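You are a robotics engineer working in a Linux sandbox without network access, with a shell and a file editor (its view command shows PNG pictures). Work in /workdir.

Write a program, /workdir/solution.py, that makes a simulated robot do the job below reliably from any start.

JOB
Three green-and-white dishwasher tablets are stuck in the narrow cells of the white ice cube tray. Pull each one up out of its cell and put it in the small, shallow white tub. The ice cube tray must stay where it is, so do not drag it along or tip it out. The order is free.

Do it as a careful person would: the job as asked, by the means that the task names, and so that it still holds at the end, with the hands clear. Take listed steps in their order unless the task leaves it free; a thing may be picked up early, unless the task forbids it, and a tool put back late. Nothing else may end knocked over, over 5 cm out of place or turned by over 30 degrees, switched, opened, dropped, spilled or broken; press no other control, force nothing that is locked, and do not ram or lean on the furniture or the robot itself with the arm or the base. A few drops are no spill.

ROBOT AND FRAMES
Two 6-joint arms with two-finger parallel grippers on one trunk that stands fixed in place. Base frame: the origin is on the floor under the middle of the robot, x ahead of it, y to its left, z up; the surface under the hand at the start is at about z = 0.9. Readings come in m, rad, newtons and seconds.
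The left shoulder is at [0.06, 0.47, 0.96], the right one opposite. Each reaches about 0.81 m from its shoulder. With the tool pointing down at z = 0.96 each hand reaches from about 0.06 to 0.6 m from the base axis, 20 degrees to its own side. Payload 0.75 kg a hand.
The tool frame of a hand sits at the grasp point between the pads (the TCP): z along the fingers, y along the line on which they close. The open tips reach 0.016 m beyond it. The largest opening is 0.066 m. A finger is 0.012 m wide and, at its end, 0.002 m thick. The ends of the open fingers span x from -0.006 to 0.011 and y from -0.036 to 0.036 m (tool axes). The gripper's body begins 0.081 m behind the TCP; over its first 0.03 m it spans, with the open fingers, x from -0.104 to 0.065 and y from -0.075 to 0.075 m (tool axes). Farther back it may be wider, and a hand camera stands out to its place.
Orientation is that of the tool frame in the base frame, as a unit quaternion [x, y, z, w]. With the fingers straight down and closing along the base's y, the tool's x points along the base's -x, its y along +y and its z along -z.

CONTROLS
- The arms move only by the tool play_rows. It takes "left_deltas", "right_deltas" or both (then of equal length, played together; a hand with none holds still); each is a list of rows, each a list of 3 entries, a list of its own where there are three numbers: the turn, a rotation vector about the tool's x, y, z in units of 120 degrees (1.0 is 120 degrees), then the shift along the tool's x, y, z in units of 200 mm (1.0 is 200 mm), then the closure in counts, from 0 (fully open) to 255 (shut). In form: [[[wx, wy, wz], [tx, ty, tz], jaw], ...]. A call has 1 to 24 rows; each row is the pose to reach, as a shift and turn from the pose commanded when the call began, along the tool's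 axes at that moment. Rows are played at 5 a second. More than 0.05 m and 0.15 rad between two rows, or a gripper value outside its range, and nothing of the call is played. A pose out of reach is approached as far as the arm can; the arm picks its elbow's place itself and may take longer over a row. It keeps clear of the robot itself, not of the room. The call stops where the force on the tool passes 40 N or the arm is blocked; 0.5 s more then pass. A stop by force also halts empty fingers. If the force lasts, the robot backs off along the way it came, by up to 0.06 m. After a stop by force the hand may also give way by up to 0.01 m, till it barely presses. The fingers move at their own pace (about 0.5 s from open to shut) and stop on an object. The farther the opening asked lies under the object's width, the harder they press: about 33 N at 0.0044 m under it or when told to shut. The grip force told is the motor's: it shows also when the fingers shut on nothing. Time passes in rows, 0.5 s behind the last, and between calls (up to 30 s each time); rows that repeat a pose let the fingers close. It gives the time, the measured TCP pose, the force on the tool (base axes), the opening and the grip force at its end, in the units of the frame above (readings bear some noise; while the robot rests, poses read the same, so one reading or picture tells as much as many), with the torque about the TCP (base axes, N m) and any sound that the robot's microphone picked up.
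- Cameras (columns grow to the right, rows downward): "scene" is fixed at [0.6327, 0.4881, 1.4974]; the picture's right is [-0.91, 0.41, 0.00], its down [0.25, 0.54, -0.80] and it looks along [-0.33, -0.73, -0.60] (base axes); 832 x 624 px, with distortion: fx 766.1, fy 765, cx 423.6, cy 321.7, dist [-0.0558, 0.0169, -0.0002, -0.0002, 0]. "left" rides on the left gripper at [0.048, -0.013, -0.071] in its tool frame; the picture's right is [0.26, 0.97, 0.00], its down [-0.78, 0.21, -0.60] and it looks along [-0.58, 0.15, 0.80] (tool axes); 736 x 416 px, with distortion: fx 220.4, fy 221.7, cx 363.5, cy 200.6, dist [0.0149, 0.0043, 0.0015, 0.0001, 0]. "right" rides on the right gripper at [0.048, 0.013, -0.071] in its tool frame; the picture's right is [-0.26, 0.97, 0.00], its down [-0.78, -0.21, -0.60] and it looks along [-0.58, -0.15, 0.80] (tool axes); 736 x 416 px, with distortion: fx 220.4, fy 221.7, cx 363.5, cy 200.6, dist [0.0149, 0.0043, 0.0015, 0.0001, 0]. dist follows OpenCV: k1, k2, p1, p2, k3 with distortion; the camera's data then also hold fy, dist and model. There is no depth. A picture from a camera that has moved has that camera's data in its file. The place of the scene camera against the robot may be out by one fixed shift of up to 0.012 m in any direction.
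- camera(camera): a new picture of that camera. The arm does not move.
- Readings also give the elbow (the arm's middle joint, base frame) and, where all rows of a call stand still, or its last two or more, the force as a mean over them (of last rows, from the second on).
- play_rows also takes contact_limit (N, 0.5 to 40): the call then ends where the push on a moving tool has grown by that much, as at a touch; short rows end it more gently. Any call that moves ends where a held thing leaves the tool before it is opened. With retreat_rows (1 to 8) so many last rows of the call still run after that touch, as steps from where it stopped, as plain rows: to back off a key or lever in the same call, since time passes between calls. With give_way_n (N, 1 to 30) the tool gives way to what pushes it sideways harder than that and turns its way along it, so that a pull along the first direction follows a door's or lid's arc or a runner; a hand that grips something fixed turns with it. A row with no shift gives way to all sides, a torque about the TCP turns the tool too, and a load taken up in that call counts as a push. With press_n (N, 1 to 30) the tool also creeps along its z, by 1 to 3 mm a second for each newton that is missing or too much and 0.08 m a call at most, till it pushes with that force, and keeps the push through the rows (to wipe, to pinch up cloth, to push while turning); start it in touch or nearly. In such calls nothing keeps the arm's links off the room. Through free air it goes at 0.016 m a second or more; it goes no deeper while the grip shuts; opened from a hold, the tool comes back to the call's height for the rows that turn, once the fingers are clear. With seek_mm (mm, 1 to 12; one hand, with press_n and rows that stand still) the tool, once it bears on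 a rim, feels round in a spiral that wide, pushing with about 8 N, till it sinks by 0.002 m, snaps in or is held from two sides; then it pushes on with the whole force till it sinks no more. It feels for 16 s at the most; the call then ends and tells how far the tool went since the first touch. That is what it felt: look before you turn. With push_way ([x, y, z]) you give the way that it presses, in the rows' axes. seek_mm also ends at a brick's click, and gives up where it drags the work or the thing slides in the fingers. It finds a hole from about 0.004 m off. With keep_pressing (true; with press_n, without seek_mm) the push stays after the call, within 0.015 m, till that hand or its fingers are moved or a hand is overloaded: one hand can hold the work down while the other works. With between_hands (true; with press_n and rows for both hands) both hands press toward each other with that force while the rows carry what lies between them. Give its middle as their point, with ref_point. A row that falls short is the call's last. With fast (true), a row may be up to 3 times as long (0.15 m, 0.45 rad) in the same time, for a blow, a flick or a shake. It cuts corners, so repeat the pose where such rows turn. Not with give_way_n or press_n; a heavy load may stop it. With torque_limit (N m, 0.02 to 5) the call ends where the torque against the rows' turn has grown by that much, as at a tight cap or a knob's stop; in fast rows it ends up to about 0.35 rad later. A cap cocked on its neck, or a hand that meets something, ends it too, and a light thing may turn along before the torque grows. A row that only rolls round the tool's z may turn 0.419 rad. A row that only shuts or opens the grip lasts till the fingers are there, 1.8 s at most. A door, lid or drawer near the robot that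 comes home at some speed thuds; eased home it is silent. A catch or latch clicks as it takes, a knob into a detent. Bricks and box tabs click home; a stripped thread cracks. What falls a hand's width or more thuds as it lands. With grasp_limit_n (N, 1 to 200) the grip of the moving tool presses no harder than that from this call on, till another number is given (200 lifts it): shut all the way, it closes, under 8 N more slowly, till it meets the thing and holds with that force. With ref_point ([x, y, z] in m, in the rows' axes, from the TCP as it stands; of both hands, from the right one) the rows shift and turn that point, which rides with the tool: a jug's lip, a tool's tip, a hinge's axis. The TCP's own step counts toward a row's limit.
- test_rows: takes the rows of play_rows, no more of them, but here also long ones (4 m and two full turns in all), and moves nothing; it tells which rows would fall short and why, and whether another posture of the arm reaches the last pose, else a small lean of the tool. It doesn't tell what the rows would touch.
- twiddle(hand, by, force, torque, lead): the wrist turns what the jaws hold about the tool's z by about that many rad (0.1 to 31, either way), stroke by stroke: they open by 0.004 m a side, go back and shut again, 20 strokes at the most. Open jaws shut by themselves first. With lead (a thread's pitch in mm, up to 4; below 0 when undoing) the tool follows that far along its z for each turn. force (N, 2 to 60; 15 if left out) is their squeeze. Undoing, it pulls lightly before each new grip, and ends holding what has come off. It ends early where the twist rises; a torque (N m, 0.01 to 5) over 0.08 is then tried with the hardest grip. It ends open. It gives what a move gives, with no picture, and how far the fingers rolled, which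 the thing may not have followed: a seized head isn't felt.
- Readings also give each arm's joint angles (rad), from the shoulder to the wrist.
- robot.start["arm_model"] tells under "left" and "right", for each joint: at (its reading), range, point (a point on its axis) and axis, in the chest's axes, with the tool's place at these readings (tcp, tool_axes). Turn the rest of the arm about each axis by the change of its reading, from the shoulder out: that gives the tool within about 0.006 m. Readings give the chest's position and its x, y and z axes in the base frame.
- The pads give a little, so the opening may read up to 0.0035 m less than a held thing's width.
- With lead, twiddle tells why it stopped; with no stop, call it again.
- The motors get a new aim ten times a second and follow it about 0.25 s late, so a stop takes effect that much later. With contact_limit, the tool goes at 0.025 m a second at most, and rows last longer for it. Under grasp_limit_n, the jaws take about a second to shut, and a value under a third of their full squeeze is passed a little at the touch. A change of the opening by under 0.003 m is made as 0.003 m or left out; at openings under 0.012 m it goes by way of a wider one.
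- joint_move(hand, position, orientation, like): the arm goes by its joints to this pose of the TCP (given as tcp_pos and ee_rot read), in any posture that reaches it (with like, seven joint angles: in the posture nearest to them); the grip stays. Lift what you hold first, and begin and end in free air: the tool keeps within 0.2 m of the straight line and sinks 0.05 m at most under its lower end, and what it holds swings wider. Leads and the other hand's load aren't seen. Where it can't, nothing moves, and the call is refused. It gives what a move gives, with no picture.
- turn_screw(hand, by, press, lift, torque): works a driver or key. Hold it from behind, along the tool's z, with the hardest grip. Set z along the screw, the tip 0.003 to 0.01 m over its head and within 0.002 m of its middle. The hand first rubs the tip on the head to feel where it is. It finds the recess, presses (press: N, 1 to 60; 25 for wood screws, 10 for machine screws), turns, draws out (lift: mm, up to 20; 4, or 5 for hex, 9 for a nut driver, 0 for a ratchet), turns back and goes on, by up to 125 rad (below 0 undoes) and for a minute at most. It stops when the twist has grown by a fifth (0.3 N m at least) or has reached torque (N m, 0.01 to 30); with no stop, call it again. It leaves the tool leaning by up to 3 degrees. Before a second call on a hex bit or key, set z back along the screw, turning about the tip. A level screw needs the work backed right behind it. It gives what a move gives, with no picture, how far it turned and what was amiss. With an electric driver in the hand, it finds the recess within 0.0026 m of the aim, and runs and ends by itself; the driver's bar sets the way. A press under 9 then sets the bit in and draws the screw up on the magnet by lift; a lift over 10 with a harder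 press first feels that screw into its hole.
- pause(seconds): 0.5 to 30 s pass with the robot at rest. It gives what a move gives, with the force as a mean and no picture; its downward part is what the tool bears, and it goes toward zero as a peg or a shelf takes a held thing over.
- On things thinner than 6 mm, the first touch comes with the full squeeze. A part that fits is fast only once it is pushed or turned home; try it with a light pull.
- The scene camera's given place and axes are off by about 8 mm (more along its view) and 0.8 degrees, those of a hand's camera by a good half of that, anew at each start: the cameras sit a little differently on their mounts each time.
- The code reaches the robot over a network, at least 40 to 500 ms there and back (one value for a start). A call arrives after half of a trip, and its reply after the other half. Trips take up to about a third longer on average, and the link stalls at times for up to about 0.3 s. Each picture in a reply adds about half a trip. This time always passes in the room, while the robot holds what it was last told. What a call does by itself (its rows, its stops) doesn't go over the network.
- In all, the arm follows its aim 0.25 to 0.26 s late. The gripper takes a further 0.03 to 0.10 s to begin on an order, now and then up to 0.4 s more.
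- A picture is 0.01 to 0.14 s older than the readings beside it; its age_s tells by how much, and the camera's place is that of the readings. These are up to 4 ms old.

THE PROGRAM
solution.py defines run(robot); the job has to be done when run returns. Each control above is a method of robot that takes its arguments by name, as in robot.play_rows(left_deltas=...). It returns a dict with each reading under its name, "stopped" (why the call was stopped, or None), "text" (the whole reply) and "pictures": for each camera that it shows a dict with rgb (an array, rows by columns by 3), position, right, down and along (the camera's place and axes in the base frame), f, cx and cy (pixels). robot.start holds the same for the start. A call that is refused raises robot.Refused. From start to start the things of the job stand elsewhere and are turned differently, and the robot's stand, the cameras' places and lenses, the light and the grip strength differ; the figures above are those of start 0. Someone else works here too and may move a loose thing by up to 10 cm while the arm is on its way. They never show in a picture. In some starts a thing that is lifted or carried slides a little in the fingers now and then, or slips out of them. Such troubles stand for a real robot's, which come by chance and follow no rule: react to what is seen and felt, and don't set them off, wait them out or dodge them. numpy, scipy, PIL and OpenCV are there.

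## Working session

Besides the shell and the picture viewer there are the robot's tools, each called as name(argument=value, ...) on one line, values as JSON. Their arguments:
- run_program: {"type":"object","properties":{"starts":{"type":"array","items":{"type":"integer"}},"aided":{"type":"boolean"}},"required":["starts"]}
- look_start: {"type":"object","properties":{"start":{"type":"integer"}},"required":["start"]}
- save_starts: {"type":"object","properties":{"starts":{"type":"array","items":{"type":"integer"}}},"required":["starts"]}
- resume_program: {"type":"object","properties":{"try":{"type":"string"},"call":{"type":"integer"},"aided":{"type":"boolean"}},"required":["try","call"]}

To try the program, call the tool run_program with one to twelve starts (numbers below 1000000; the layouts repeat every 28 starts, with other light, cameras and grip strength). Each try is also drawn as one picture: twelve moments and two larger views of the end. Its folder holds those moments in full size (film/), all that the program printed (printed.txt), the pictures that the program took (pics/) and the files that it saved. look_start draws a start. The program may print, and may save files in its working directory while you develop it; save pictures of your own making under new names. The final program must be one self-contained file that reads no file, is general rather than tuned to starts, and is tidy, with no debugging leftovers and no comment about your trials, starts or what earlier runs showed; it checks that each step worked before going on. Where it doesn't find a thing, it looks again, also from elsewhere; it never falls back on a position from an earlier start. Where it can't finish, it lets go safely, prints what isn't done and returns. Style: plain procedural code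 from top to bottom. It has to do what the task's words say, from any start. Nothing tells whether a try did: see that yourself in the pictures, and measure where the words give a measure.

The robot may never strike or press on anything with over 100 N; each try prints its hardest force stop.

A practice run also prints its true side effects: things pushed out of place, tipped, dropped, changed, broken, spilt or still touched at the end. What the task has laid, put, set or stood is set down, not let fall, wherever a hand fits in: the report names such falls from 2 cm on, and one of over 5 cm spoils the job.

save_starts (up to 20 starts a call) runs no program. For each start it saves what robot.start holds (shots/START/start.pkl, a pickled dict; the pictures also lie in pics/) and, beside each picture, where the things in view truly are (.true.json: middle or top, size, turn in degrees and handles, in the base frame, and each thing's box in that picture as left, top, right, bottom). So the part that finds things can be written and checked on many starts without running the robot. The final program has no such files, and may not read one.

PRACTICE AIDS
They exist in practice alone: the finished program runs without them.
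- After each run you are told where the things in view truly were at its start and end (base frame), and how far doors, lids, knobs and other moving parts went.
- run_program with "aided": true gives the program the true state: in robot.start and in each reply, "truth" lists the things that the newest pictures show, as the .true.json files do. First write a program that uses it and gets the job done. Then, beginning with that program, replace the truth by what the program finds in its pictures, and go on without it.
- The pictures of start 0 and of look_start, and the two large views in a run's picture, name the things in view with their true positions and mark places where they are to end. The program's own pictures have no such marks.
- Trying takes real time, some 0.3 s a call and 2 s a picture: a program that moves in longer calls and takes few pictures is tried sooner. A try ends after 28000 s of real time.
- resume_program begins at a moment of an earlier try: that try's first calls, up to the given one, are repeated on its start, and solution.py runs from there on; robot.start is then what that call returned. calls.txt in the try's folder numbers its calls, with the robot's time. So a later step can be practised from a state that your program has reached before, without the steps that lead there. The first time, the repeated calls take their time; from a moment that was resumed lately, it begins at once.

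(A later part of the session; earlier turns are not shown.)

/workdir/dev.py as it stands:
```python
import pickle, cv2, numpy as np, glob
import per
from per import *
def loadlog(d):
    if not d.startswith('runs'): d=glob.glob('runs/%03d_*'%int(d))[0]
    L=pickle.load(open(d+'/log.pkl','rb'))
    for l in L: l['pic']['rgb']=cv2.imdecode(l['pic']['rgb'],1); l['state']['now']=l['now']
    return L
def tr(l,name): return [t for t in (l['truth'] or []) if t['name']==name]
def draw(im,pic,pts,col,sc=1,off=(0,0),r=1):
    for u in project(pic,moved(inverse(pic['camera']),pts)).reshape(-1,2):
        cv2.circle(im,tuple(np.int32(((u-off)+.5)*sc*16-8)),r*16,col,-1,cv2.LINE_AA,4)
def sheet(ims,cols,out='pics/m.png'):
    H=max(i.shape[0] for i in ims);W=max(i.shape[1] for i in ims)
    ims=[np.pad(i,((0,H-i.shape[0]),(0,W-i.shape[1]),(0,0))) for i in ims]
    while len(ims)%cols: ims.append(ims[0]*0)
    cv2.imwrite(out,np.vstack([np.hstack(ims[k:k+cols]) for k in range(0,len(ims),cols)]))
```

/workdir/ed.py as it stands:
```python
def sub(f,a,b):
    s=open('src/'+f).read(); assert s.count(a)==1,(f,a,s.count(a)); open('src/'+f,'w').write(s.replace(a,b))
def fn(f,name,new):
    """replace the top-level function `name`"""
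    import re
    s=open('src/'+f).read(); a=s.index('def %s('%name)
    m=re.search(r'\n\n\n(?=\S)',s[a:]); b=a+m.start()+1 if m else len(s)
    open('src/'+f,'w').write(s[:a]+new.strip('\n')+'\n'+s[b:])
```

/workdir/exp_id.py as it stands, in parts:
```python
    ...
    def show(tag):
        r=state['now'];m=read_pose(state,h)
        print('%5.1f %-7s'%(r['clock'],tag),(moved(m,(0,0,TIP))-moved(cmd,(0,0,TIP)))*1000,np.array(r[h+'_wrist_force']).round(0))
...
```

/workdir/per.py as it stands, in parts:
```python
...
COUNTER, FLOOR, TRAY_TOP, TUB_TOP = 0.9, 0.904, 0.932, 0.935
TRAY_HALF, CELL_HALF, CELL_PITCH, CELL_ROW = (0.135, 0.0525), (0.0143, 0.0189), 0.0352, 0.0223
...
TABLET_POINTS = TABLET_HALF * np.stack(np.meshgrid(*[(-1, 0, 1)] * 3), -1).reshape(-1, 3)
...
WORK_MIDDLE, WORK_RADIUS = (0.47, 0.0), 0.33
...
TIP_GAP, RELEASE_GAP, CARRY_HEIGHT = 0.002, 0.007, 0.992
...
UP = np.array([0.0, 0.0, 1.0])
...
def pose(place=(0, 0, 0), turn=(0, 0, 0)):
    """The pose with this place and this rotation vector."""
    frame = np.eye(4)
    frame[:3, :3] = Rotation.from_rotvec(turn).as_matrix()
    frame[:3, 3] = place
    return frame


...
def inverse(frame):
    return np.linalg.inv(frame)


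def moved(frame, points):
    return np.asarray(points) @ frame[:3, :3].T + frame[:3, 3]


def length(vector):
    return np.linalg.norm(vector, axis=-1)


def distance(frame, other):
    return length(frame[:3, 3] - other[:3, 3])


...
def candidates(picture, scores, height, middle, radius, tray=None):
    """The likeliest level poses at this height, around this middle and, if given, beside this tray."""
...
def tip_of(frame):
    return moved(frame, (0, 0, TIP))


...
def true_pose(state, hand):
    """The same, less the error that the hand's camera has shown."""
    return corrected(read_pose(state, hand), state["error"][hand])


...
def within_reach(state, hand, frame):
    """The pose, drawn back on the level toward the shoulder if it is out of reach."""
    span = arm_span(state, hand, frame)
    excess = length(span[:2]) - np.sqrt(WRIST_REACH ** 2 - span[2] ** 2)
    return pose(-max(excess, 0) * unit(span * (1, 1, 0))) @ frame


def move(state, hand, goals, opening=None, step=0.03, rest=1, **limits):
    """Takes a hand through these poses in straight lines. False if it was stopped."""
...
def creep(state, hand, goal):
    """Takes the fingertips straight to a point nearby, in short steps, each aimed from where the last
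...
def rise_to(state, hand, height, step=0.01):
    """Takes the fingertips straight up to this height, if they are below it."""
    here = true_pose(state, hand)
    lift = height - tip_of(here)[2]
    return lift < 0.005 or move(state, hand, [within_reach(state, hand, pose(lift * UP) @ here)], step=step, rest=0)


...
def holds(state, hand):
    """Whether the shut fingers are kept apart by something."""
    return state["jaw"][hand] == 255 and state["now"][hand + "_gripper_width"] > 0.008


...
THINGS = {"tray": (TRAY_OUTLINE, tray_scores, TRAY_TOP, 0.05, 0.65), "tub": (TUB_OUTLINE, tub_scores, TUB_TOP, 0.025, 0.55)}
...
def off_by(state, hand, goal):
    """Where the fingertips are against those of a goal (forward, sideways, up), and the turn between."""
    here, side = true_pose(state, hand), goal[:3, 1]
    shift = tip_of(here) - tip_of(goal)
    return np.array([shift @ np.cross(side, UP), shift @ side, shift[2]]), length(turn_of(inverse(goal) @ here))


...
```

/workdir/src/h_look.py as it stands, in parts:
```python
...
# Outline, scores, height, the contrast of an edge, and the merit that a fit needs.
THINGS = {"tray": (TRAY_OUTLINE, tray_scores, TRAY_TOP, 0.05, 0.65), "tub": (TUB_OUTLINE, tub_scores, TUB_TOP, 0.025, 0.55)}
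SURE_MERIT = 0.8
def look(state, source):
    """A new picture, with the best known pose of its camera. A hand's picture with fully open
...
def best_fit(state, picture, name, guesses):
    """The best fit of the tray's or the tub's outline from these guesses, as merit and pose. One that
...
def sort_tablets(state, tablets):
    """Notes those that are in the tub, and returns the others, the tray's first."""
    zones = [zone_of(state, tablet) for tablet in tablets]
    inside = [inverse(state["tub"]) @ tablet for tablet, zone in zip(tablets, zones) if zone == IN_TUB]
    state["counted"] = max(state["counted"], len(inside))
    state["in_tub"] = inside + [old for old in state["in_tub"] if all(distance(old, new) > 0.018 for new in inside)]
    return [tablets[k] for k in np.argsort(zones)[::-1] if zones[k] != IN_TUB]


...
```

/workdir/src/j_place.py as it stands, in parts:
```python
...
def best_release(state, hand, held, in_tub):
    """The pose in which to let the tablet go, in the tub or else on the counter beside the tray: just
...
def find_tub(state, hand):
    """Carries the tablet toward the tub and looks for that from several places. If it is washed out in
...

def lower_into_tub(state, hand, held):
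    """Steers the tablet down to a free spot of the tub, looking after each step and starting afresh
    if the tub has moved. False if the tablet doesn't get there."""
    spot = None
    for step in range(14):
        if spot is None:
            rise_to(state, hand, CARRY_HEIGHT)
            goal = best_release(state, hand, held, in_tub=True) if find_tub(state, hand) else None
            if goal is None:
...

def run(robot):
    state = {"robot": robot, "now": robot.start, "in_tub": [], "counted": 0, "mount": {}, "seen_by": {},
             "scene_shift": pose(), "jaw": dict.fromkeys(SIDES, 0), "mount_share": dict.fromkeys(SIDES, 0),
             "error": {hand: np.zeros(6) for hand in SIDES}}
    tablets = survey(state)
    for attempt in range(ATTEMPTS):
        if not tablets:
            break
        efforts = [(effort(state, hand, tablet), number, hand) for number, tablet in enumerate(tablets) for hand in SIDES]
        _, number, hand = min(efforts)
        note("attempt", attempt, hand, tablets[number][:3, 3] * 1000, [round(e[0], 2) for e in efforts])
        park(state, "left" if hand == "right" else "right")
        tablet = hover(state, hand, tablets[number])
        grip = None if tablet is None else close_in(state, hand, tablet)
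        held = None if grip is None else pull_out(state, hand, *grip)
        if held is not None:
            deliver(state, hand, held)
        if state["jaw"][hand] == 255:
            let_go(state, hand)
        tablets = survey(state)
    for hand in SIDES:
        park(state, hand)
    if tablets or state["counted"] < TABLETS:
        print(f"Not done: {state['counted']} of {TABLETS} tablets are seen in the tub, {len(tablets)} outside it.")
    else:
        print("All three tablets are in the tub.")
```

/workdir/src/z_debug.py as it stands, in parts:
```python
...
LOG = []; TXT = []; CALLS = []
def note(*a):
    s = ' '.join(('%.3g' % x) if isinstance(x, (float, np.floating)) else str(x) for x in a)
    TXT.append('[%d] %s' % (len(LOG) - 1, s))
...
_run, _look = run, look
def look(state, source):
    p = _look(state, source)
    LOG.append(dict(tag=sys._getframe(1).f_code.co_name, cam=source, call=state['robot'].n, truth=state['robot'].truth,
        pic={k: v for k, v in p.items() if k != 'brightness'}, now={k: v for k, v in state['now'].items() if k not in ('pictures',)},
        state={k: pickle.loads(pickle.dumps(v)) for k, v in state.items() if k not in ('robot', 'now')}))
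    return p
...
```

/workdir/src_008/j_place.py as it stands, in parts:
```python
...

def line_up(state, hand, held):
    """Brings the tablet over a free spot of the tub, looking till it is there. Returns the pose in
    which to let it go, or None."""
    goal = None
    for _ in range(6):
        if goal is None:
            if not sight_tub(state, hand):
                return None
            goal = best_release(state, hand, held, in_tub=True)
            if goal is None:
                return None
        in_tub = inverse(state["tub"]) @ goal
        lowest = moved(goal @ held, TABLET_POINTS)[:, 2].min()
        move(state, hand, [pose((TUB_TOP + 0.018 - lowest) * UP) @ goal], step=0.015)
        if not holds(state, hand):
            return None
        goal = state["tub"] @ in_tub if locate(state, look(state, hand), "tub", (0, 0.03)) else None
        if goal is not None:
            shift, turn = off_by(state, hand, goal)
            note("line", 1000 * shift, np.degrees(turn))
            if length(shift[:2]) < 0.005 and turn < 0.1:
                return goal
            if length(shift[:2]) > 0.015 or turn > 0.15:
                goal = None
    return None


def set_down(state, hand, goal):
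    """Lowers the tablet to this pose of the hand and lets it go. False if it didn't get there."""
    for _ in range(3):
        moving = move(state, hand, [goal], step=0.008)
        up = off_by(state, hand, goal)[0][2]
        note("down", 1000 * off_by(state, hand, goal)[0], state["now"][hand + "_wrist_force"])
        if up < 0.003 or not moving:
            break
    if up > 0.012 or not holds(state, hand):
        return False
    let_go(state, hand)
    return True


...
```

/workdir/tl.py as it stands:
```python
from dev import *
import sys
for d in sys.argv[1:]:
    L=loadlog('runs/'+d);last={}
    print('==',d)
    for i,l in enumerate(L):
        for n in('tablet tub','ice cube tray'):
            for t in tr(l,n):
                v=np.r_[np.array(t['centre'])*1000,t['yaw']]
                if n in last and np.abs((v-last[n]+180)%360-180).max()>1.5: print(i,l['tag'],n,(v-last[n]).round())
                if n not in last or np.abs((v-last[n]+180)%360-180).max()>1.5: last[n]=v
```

```bash
cd /workdir && cat > nt.py <<'EOF'
"""compact notes: python3 nt.py run [from to]"""
import sys,re
d=sys.argv[1];a,b=(int(sys.argv[2]),int(sys.argv[3])) if len(sys.argv)>3 else (0,999)
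out=[];cur=None;kind=None
for l in open('runs/%s/notes.txt'%d):
    m=re.match(r'\[(-?\d+)\]\s+(.*)',l)
    if not m: print(l.rstrip());continue
    i=int(m[1]);t=re.sub(r'\s+',' ',m[2]).replace('[ ','[').replace(' ]',']').replace('np.float64','')
    if not a<=i<=b: continue
    if i!=cur: out.append('\n[%d]'%i);cur=i;kind=None
    if t.startswith('creep'):
        v=[float(x) for x in t.split('[')[1].split(']')[0].split()]
        if '-v' in sys.argv: out.append(('~ ' if kind!='c' else '')+'%.0f/%.0f/%.0f'%tuple(v))
        else: out.append(('~z ' if kind!='c' else '')+'%.0f'%v[2])
        kind='c'
    elif t.startswith('locate'):
        w=t.split();out.append('%s:%s:%.2f'%(w[1],w[2][0],float(w[4])));kind='l'
    else: out.append('| '+t[:90]);kind='t'
print(' '.join(out))
EOF
python3 tl.py 010_start2 010_start5 010_start9; python3 nt.py 010_start2 0 999; python3 nt.py 010_start5 0 999
```

```text
[0] tray:s:0.99 tub:s:0.72 | survey scene [True, True] 3 0 | attempt 0 right [371.9 -69.2 922.] [(0.66), (0.68), 0.5, (0.77), 0.5, (0.88)] | mount right 0.889 
[1] tray:r:0.94 | close 0 [-14.4 15.6 72.7] 5.04 0.015 
[2] tray:r:0.98 | close 1 [-1.1 0.1 38.5] 0.383 0.015 ~z -0 24 18 18 14 11 6 3 1 -1 
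[3] tray:r:0.97 | close 2 [-0.2 -0.5 12.5] 0.374 0.015 ~z 12 8 6 4 -0 
[4] tray:r:0.96 | close 3 [-0. 0.6 0.1] 0.324 0.015 | shut 0.014 18.3 ~z -16 -16 -14 -12 -9 -8 -4 -0 
[5] | lift [1.2 0.4 15.6] 0.967 [-0.7 -0.9 0.3] ~z -16 -13 -11 -8 -6 0 
[6] tub:r:0.72 tub:r:0.72 | release 30 [7. 12.2 649.1 8.8] | line 0 [-55.5 36. 54.] 12.3 
[7] tub:r:0.63 tub:r:0.79 tub:r:0.79 | line 1 [4.5 2.7 36.3] 2.48 ~z 6 5 5 0 0 
[8] tub:r:0.91 | line 2 [-0.7 -0.9 28.6] 2.89 ~z 13 11 6 0 
[9] tub:r:0.96 | line 3 [-0.7 -1.5 15.6] 3.08 ~z 16 14 11 5 5 3 2 -4 
[10] tub:r:0.84 | line 4 [-1.4 0.2 -2.9] 2.6 ~z -12 -10 -4 -5 -0 
[11] tub:r:0.87 | counted 1 1 
[12] tray:s:1.09 tub:s:0.86 | survey scene [True, True] 2 1 | attempt 1 right [320.7 -97.7 922.] [(0.66), 0.6, 0.5, (0.73)] 
[13] tray:r:1.01 | close 0 [3. 5.2 65.3] 5.27 0.015 
[14] tray:r:0.99 | close 1 [1.6 -3.6 37.7] 0.502 0.015 ~z -0 24 22 18 15 12 8 6 2 0 
[15] tray:r:0.98 | close 2 [-0.6 -0.3 14.2] 0.278 0.015 ~z 14 10 7 6 2 -2 
[16] tray:r:0.96 | close 3 [-0.1 0. -1.5] 1.01 0.015 | shut 0.014 18.6 ~z -16 -16 -15 -12 -8 -7 -4 -1 -0 
[17] | lift [1.5 -0.4 15.9] 0.961 [0.9 1.3 0.4] ~z -16 -12 -11 -8 -5 -2 0 
[18] tub:r:0.88 | release 33 [7. 14.1 37.8 11.1] | line 0 [-63.1 -20.3 63.6] 15.2 
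[19] tub:r:0.50 tub:r:0.67 tub:r:0.67 | line 1 [-2.4 1.5 44.1] 3.12 ~z 28 24 22 16 16 11 7 6 4 -2 
[20] tub:r:0.60 tub:r:0.66 tub:r:0.66 | line 2 [-3. 0.1 14.7] 2.61 ~z 15 10 6 3 -2 
[21] tub:r:0.54 tub:r:0.56 tub:r:0.56 | line 3 [3.2 8.1 -2.6] 2.82 ~z -12 -12 -11 -4 -2 2 
[22] tub:r:0.35 tub:r:0.86 | counted 2 3 
[23] tray:s:1.09 tub:s:0.85 | survey scene [True, True] 1 2 | attempt 2 left [420.8 4.6 922.] [(0.69), 0.6] | mount left 0.815 
[24] tray:l:1.02 | close 0 [-14.1 -2.7 64.6] 3.71 0.015 
[25] tray:l:0.98 | close 1 [1.5 2.8 32.9] 0.311 0.015 ~z -0 20 19 15 12 9 7 1 1 0 
[26] tray:l:0.95 | close 2 [0.4 -0.3 12.4] 0.462 0.015 ~z 12 12 11 8 3 2 -1 
[27] tray:l:0.91 | close 3 [-0.1 -1.6 -1.1] 0.539 0.015 | shut 0.014 18.2 ~z -16 -16 -16 -13 -8 -6 -2 -1 -1 1 
[28] | lift [1.7 0.4 16.8] 0.912 [-0.6 0.9 -0.2] ~z -16 -16 -16 -14 -10 -8 -5 -2 2 
[29] tub:l:0.81 | release 48 [7. 12.5 7.4 10.6] | line 0 [-63. 24.1 43.8] 16.5 
[30] tub:l:0.72 tub:l:0.72 tub:l:0.72 | line 1 [-2.1 5.9 55.6] 3.18 ~z 26 26 20 20 19 14 14 11 6 4 3 -1 
[31] tub:l:0.67 tub:l:0.68 tub:l:0.68 | line 2 [0.2 -1. 28.6] 4.53 ~z 13 10 3 2 -1 
[32] tub:l:0.68 tub:l:0.68 tub:l:0.68 | line 3 [0.5 -2.4 15.1] 4.03 ~z 15 14 11 9 5 3 0 
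[33] tub:l:0.55 tub:l:0.55 tub:l:0.55 
[34] tub:s:0.85 | line 4 [1.4 -6.7 0.4] 4.13 ~z -12 -14 -14 -11 -8 -4 -4 -2 1 
[35] tub:l:0.85 | counted 3 5 
[36] tray:s:1.10 tub:s:0.85 | survey scene [True, True] 0 3

[0] tray:s:0.93 tub:s:0.73 | survey scene [True, True] 3 0 | attempt 0 right [334.7 15.1 922.] [(0.51), 0.6, (0.51), (0.87), (0.51), (1.16)] | mount right 0.963 
[1] tray:r:0.97 | close 0 [-2.7 -8.1 71.3] 5.8 0.015 
[2] tray:r:0.70 tray:r:0.70 tray:r:0.70 | close 1 [3. -2. 22.2] 1.37 0.015 ~z -0 9 6 6 3 3 -1 
[3] tray:r:0.66 tray:r:0.66 tray:r:0.66 | close 2 [-1.6 0.5 12.8] 1.45 0.015 ~z 13 8 7 6 2 -0 
[4] tray:r:0.61 tray:r:0.61 tray:r:0.61 
[5] tray:s:1.02 tub:s:0.82 | survey scene [True, True] 3 0 | attempt 1 right [326.6 25. 922.] [0.5, 0.6, 0.5, (0.82), 0.5, (1.1)] 
[6] tray:r:0.98 | close 0 [-14.9 2.3 69.7] 4.04 0.015 
[7] tray:r:0.95 | close 1 [2.6 -1.8 35.] 0.603 0.015 ~z -0 22 19 18 10 10 8 1 1 1 
[8] tray:r:0.80 tray:r:0.80 tray:r:0.80 | close 2 [1.4 -1.2 14.] 0.71 0.015 ~z 14 13 10 1 1 -0 
[9] tray:r:0.81 | close 3 [-1. 0.7 -0.4] 0.484 0.015 | shut 0.014 18.1 ~z -16 -14 -7 -7 -2 1 
[10] | lift [0.5 1.7 17.] 0.832 [-0.7 -0.2 0.5] ~z -16 -13 -12 -12 -12 -11 -10 -5 1 
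[11] tub:r:0.66 tub:r:0.66 | release 39 [7. 16.7 679.7 9.3] | line 0 [-46.3 -26.9 46.9] 10.2 
[12] tub:r:0.63 tub:r:0.63 tub:r:0.63 | line 1 [0.1 -5.1 51.] 1.41 ~z 21 20 16 13 10 6 3 3 2 0 
[13] tub:r:0.62 tub:r:0.63 tub:r:0.63 | line 2 [0.2 2.1 28.9] 0.298 ~z 13 8 4 3 1 1 
[14] tub:r:0.70 tub:r:0.70 tub:r:0.70 | line 3 [-0.9 -1.6 17.2] 0.553 ~z 17 13 10 6 2 1 2 -1 
[15] tub:r:0.67 tub:r:0.67 tub:r:0.67 | line 4 [1.7 0.5 -4.5] 1.37 ~z -12 -12 -10 -8 -4 -3 0 
[16] tub:r:0.33 tub:r:0.47 | counted 1 1 
[17] tray:s:1.02 tub:s:0.84 | survey scene [True, True] 2 1 | attempt 2 right [349.7 -41.4 922.] [0.5, (0.82), 0.5, (1.1)] 
[18] tray:r:1.01 | close 0 [-8.4 -2.8 75.4] 5.49 0.015 
[19] tray:r:0.86 | close 1 [-0.4 -0.3 33.6] 0.9 0.015 ~z -0 20 20 18 15 11 4 3 1 -2 
[20] tray:r:0.76 tray:r:0.76 tray:r:0.76 | close 2 [-0.3 -0.7 11.6] 1.26 0.015 ~z 12 8 8 6 1 
[21] tray:r:0.77 tray:r:0.77 tray:r:0.77 | close 3 [-0. -0.7 0.6] 1.21 0.015 | shut 0.014 18.2 ~z -16 -16 -12 -10 -9 -8 -3 1 
[22] | lift [0.2 1.8 16.9] 0.765 [-0.4 -0. -0.2] ~z -16 -12 -9 -7 -6 -5 -3 -0 
[23] tub:r:0.71 tub:r:0.71 | release 42 [7. 12.9 39.8 8.9] | line 0 [-51.3 33.9 60.] 11.2 
[24] tub:r:0.36 tub:r:0.36 tub:r:0.36 
[25] tub:s:0.80 tub:s:0.80 tub:s:0.80 | line 1 [-2. 1.1 41.1] 2.9 ~z 25 26 25 18 17 14 14 11 7 4 2 -0 
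[26] tub:r:0.38 tub:r:0.48 tub:r:0.48 
[27] tub:s:0.80 | line 2 [0.4 -0.7 15.5] 2.85 ~z 16 10 4 -0 
[28] tub:r:0.35 tub:r:0.51 tub:r:0.51 
[29] tub:s:0.83 | line 3 [-1. 0.9 -0.5] 2.39 ~z -12 -8 -7 -8 -4 -1 
[30] tub:r:0.61 tub:r:0.61 | counted 2 3 
[31] tray:s:1.02 tub:s:0.84 | survey scene [True, True] 1 2 | attempt 3 right [370.6 -112.5 922.] [0.5, (1.13)] 
[32] tray:r:0.77 tray:r:0.77 | close 0 [-10.2 -3.9 65.] 4.9 0.015 
[33] tray:r:0.68 tray:r:0.68 tray:r:0.68 | close 1 [1.5 -2.3 35.9] 0.295 0.015 ~z -0 22 22 19 15 13 10 7 5 2 1 
[34] tray:r:0.77 tray:r:0.77 tray:r:0.77 | close 2 [-0.4 0.1 14.3] 0.311 0.015 ~z 14 12 6 2 2 1 -0 
[35] tray:r:0.80 tray:r:0.80 tray:r:0.80 | close 3 [0.6 -0.5 -0.3] 0.843 0.015 | shut 0.0142 18.2 ~z -16 -16 -15 -10 -5 -5 -4 1 
[36] | lift [0.6 1.3 16.7] 0.903 [-1.5 2.3 -0.2] ~z -16 -14 -11 -8 -2 -2 -1 -1 
[37] tub:r:0.76 tub:r:0.76 | release 42 [7. 15.8 11.5 12.6] | line 0 [-44.9 1.9 67.6] 11.2 
[38] tub:r:0.32 tub:r:0.42 tub:r:0.42 
[39] tub:s:0.85 | line 1 [1.5 -0.9 46.7] 2.62 ~z 31 28 24 22 16 12 11 10 6 4 -1 
[40] tub:r:0.39 tub:r:0.39 tub:r:0.39 
[41] tub:s:0.81 | line 2 [-0.5 0.2 14.7] 2.68 ~z 15 11 7 6 2 -1 
[42] tub:r:0.34 tub:r:0.43 tub:r:0.43 
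[43] tub:s:0.77 tub:s:0.77 tub:s:0.77 | line 3 [-0.1 0.2 -1.1] 2.76 ~z -12 -11 -5 -5 -5 -2 2 
[44] tub:r:0.69 tub:r:0.69 | counted 3 5 
[45] tray:s:1.04 tub:s:0.85 | survey scene [True, True] 0 3Traceback (most recent call last):
  File "/workdir/tl.py", line 1, in <module>
    from dev import *
  File "/workdir/dev.py", line 2, in <module>
    import per
  File "/workdir/per.py", line 9, in <module>
    from scipy.spatial.transform import Rotation
    from ._kdtree import *
    from ._ckdtree import cKDTree, cKDTreeNode  # type: ignore[import-not-found]
    ^^^^^^^^^^^^^^^^^^^^^^^^^^^^^^^^^^^^^^^^^^
  File "scipy/spatial/_ckdtree.pyx", line 11, in init scipy.spatial._ckdtree
    from ._base import *
    from ._sputils import (asmatrix, check_reshape_kwargs, check_shape,
                           get_sum_dtype, isdense, isscalarlike, _todata,
                           matrix, validateaxis, getdtype, is_pydata_spmatrix)
    from scipy._lib._util import np_long, np_ulong
    from scipy._lib._array_api import (Array, array_namespace, is_lazy_array,
                                       is_numpy, is_marray, xp_result_device,
                                       xp_size, xp_result_type)
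    from scipy._lib.array_api_compat import (
    ...<11 lines>...
    )
    from numpy import *  # noqa: F403  # pyright: ignore[reportWildcardImportFromLibrary]
    ^^^^^^^^^^^^^^^^^^^
  File "<frozen importlib._bootstrap>", line 1418, in _handle_fromlist
  File "<frozen importlib._bootstrap>", line 1420, in _handle_fromlist
    import numpy.f2py as f2py
    from . import diagnose, f2py2e
    from . import (
    ...<8 lines>...
    )
    from .crackfortran import markoutercomma
    from pathlib import Path
    from ._local import *
    import ntpath
  File "<frozen importlib._bootstrap>", line 1360, in _find_and_load
  File "<frozen importlib._bootstrap>", line 1331, in _find_and_load_unlocked
  File "<frozen importlib._bootstrap>", line 935, in _load_unlocked
  File "<frozen importlib._bootstrap>", line 1176, in exec_module
  File "<frozen ntpath>", line 172, in <module>
  File "/workdir/nt.py", line 3, in <module>
    d=sys.argv[1];a,b=(int(sys.argv[2]),int(sys.argv[3])) if len(sys.argv)>3 else (0,999)
                       ~~~^^^^^^^^^^^^^
ValueError: invalid literal for int() with base 10: '010_start5'
```

```bash
cd /workdir && mv nt.py notes.py && rm -rf __pycache__/nt* && python3 tl.py 010_start2 010_start5 010_start9; cat > show.py <<'EOF'
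"""python3 show.py run name i j k ... : draws the fitted outline"""
from dev import *
import sys
L=loadlog('runs/'+sys.argv[1]);ims=[]
for i in map(int,sys.argv[3:]):
    l=L[i];im=l['pic']['rgb'][...,::-1].copy();st=L[min(i+1,len(L)-1)]['state']
    for name in sys.argv[2].split(','):
        if name in st: draw(im,l['pic'],moved(st[name],THINGS[name][0][::2,:3]),(0,0,255))
    cv2.putText(im,'%d %s'%(i,l['tag']),(5,20),0,.6,(255,0,255),2);ims.append(im)
sheet(ims,2)
EOF
python3 show.py 010_start5 tray 2 4 7 9
```

```text
== 010_start2
== 010_start5
36 pull_out ice cube tray [-2.  2.  0.  0.]
== 010_start9
33 pull_out ice cube tray [0. 3. 0. 0.]
```

View /workdir/pics/m.png

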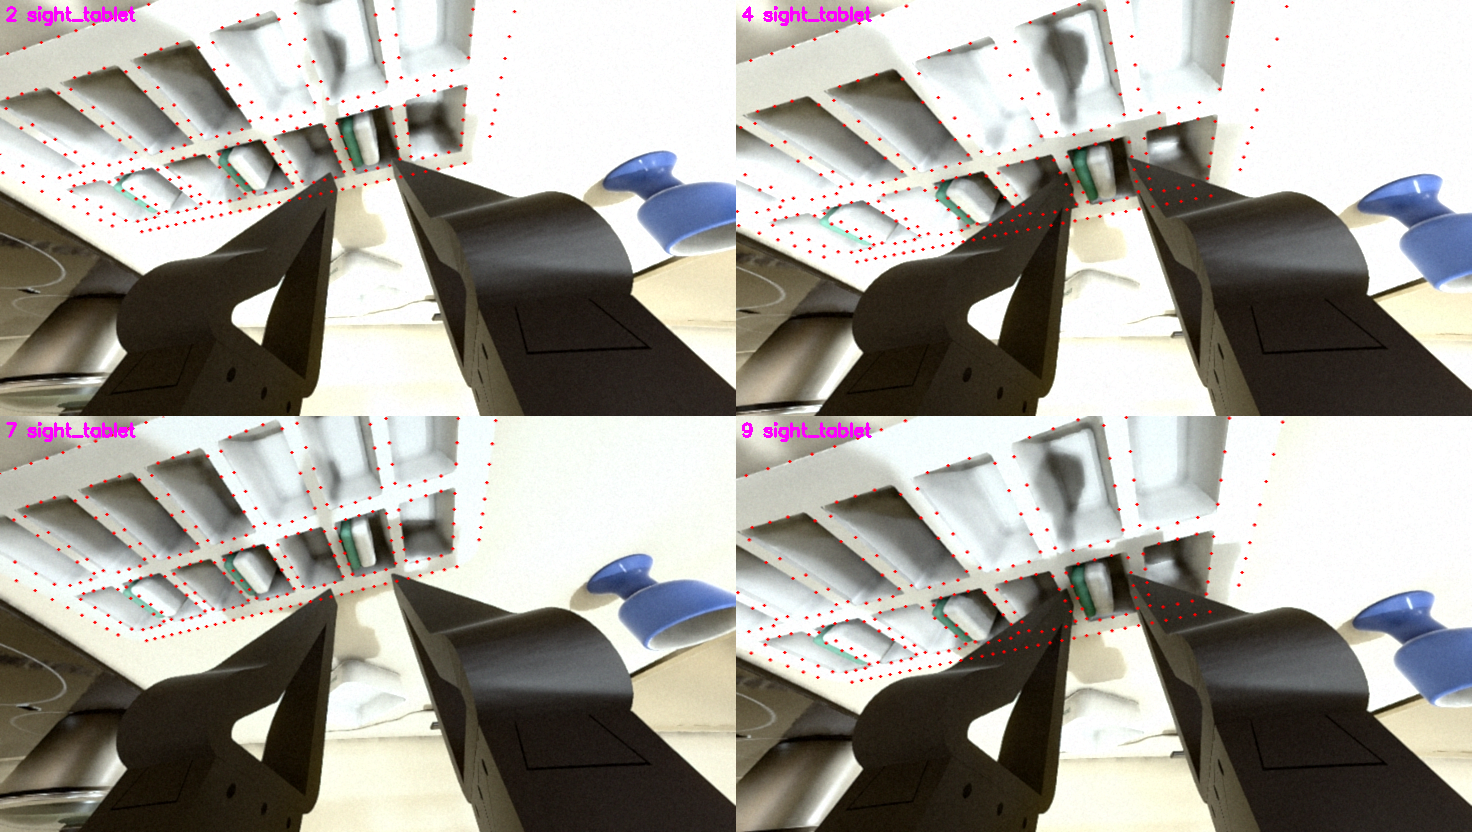

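```bash
cd /workdir && python3 - <<'EOF'
from ed import *
fn('h_look.py','locate','''
def search(state, picture, name, radii):
    """The pose of the tray or the tub in a picture, or None. The search goes ever farther (0: not at
    all) around where it was, till a fit leaves no doubt."""
    _, scores, height, _, needed = THINGS[name]
    known, merit, frame = state.get(name), 0, None
    for radius in radii:
        guesses = [] if known is None else [known]
        if radius:
            middle = WORK_MIDDLE if known is None or radius == WORK_RADIUS else known[:2, 3]
            guesses += candidates(picture, scores, height, middle, radius, state.get("tray") if name == "tub" else None)
        merit, frame = max((merit, frame), best_fit(state, picture, name, guesses), key=lambda fit: fit[0])
        note("locate", name, picture["source"], radius, merit)
        if merit >= SURE_MERIT:
            break
    if merit < needed:
        return None
    if name == "tray" and radius:
        return best_fit(state, picture, name, [frame @ pose((k * CELL_PITCH, 0, 0)) for k in (0, -1, 1)])[1]
    return frame


def locate(state, picture, name, radii):
    """Finds the tray or the tub in a picture and notes its pose. As it stands level and at a known
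    height, it also shows the error of the camera's pose."""
    frame, known, source = search(state, picture, name, radii), state.get(name), picture["source"]
    if frame is None:
        return False
    pivot = frame[:3, 3] if source == "scene" else tip_of(true_pose(state, source))
    tilt = np.cross(frame[:3, 2], UP)
    change = pose(pivot, tilt) @ pose(-pivot)
    rise = (THINGS[name][2] - (change @ frame)[2, 3]) * UP
    change = pose(rise) @ change
    picture["camera"], frame = change @ picture["camera"], change @ frame
    if source != "scene":
        state["error"][source] += np.r_[rise, tilt]

    ahead = frame[:3, 0] if known is None or frame[:3, 0] @ known[:3, 0] > 0 else -frame[:3, 0]
    state[name] = pose(frame[:3, 3], np.arctan2(ahead[1], ahead[0]) * UP)
    earlier, state["seen_by"][name] = state["seen_by"].get(name), source
    if earlier == "scene" != source and distance(frame, known) < (0.045 if name == "tray" else 0.02):
        for key in ["scene_shift"] + [other for other in THINGS if state["seen_by"].get(other) == "scene"]:
            state[key] = pose(frame[:3, 3] - known[:3, 3]) @ state[key]  # the scene camera's offset from the hand
    return True
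''')
sub('h_look.py','TRAY_TOP, 0.05, 0.65)','TRAY_TOP, 0.05, 0.6)')
sub('h_look.py','''    state["in_tub"] = inside + [old for old in state["in_tub"] if all(distance(old, new) > 0.018 for new in inside)]
''','''    unseen = sorted(state["in_tub"], key=lambda old: -min((distance(old, new) for new in inside), default=0))
    state["in_tub"] = (inside + unseen)[:state["counted"]]
''')
fn('j_place.py','lower_into_tub','''
def line_up(state, hand, held):
    """Brings the tablet over a free spot of the tub, looking till it is there. Returns the pose in
    which to let it go, or None."""
    for _ in range(3):
        rise_to(state, hand, CARRY_HEIGHT)
        goal = best_release(state, hand, held, in_tub=True) if find_tub(state, hand) else None
        if goal is None:
            return None
        tub, spot = state["tub"], inverse(state["tub"]) @ goal
        above = pose((TUB_TOP + 0.02 - moved(goal @ held, TABLET_POINTS)[:, 2].min()) * UP)
        for _ in range(3):
            move(state, hand, [within_reach(state, hand, above @ state["tub"] @ spot)], step=0.015)
            if not holds(state, hand):
                return None
            seen = any(locate(state, look(state, source), "tub", (0, 0.04, 0.15)) for source in (hand, "scene"))
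            if not seen or distance(tub, state["tub"]) > 0.015:
                break
            shift, turn = off_by(state, hand, state["tub"] @ spot)
            note("line", 1000 * shift, np.degrees(turn))
            if length(shift[:2]) < 0.012 and turn < 0.12:
                return state["tub"] @ spot
    return None


def lower_into_tub(state, hand, held):
    """Lowers the tablet to the tub's floor. False if it doesn't get there or the tub has moved."""
    goal = line_up(state, hand, held)
    if goal is None:
        return False
    rim = TUB_TOP + 0.008 - moved(goal @ held, TABLET_POINTS)[:, 2].min()
    if creep(state, hand, tip_of(goal) + rim * UP):
        creep(state, hand, tip_of(goal))
    if not holds(state, hand) or off_by(state, hand, goal)[0][2] > 0.008:
        return False
    for source in ("scene", hand):
        tub = search(state, look(state, source), "tub", (0, 0.04, 0.15))
        if tub is not None:
            note("still", 1000 * (tub - state["tub"])[:3, 3])
            return distance(tub, state["tub"]) < 0.02
    return True
''')
sub('z_debug.py','''def run(robot):''','''_pull = pull_out
def pull_out(state, *a):
    state['held'] = None; state['hand'] = a[0]; state['held'] = _pull(state, *a); return state['held']
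def run(robot):''')
sub('z_debug.py','''    p = _look(state, source)
''','''    p = _look(state, source)
    if len(LOG) in (2, 3): note('EXPO', [round(float(q['rgb'].mean()), 1) for q in [p] + [_look(state, source) for _ in range(3)]])
''')
EOF
./build.sh
```

```text
(no output)
```

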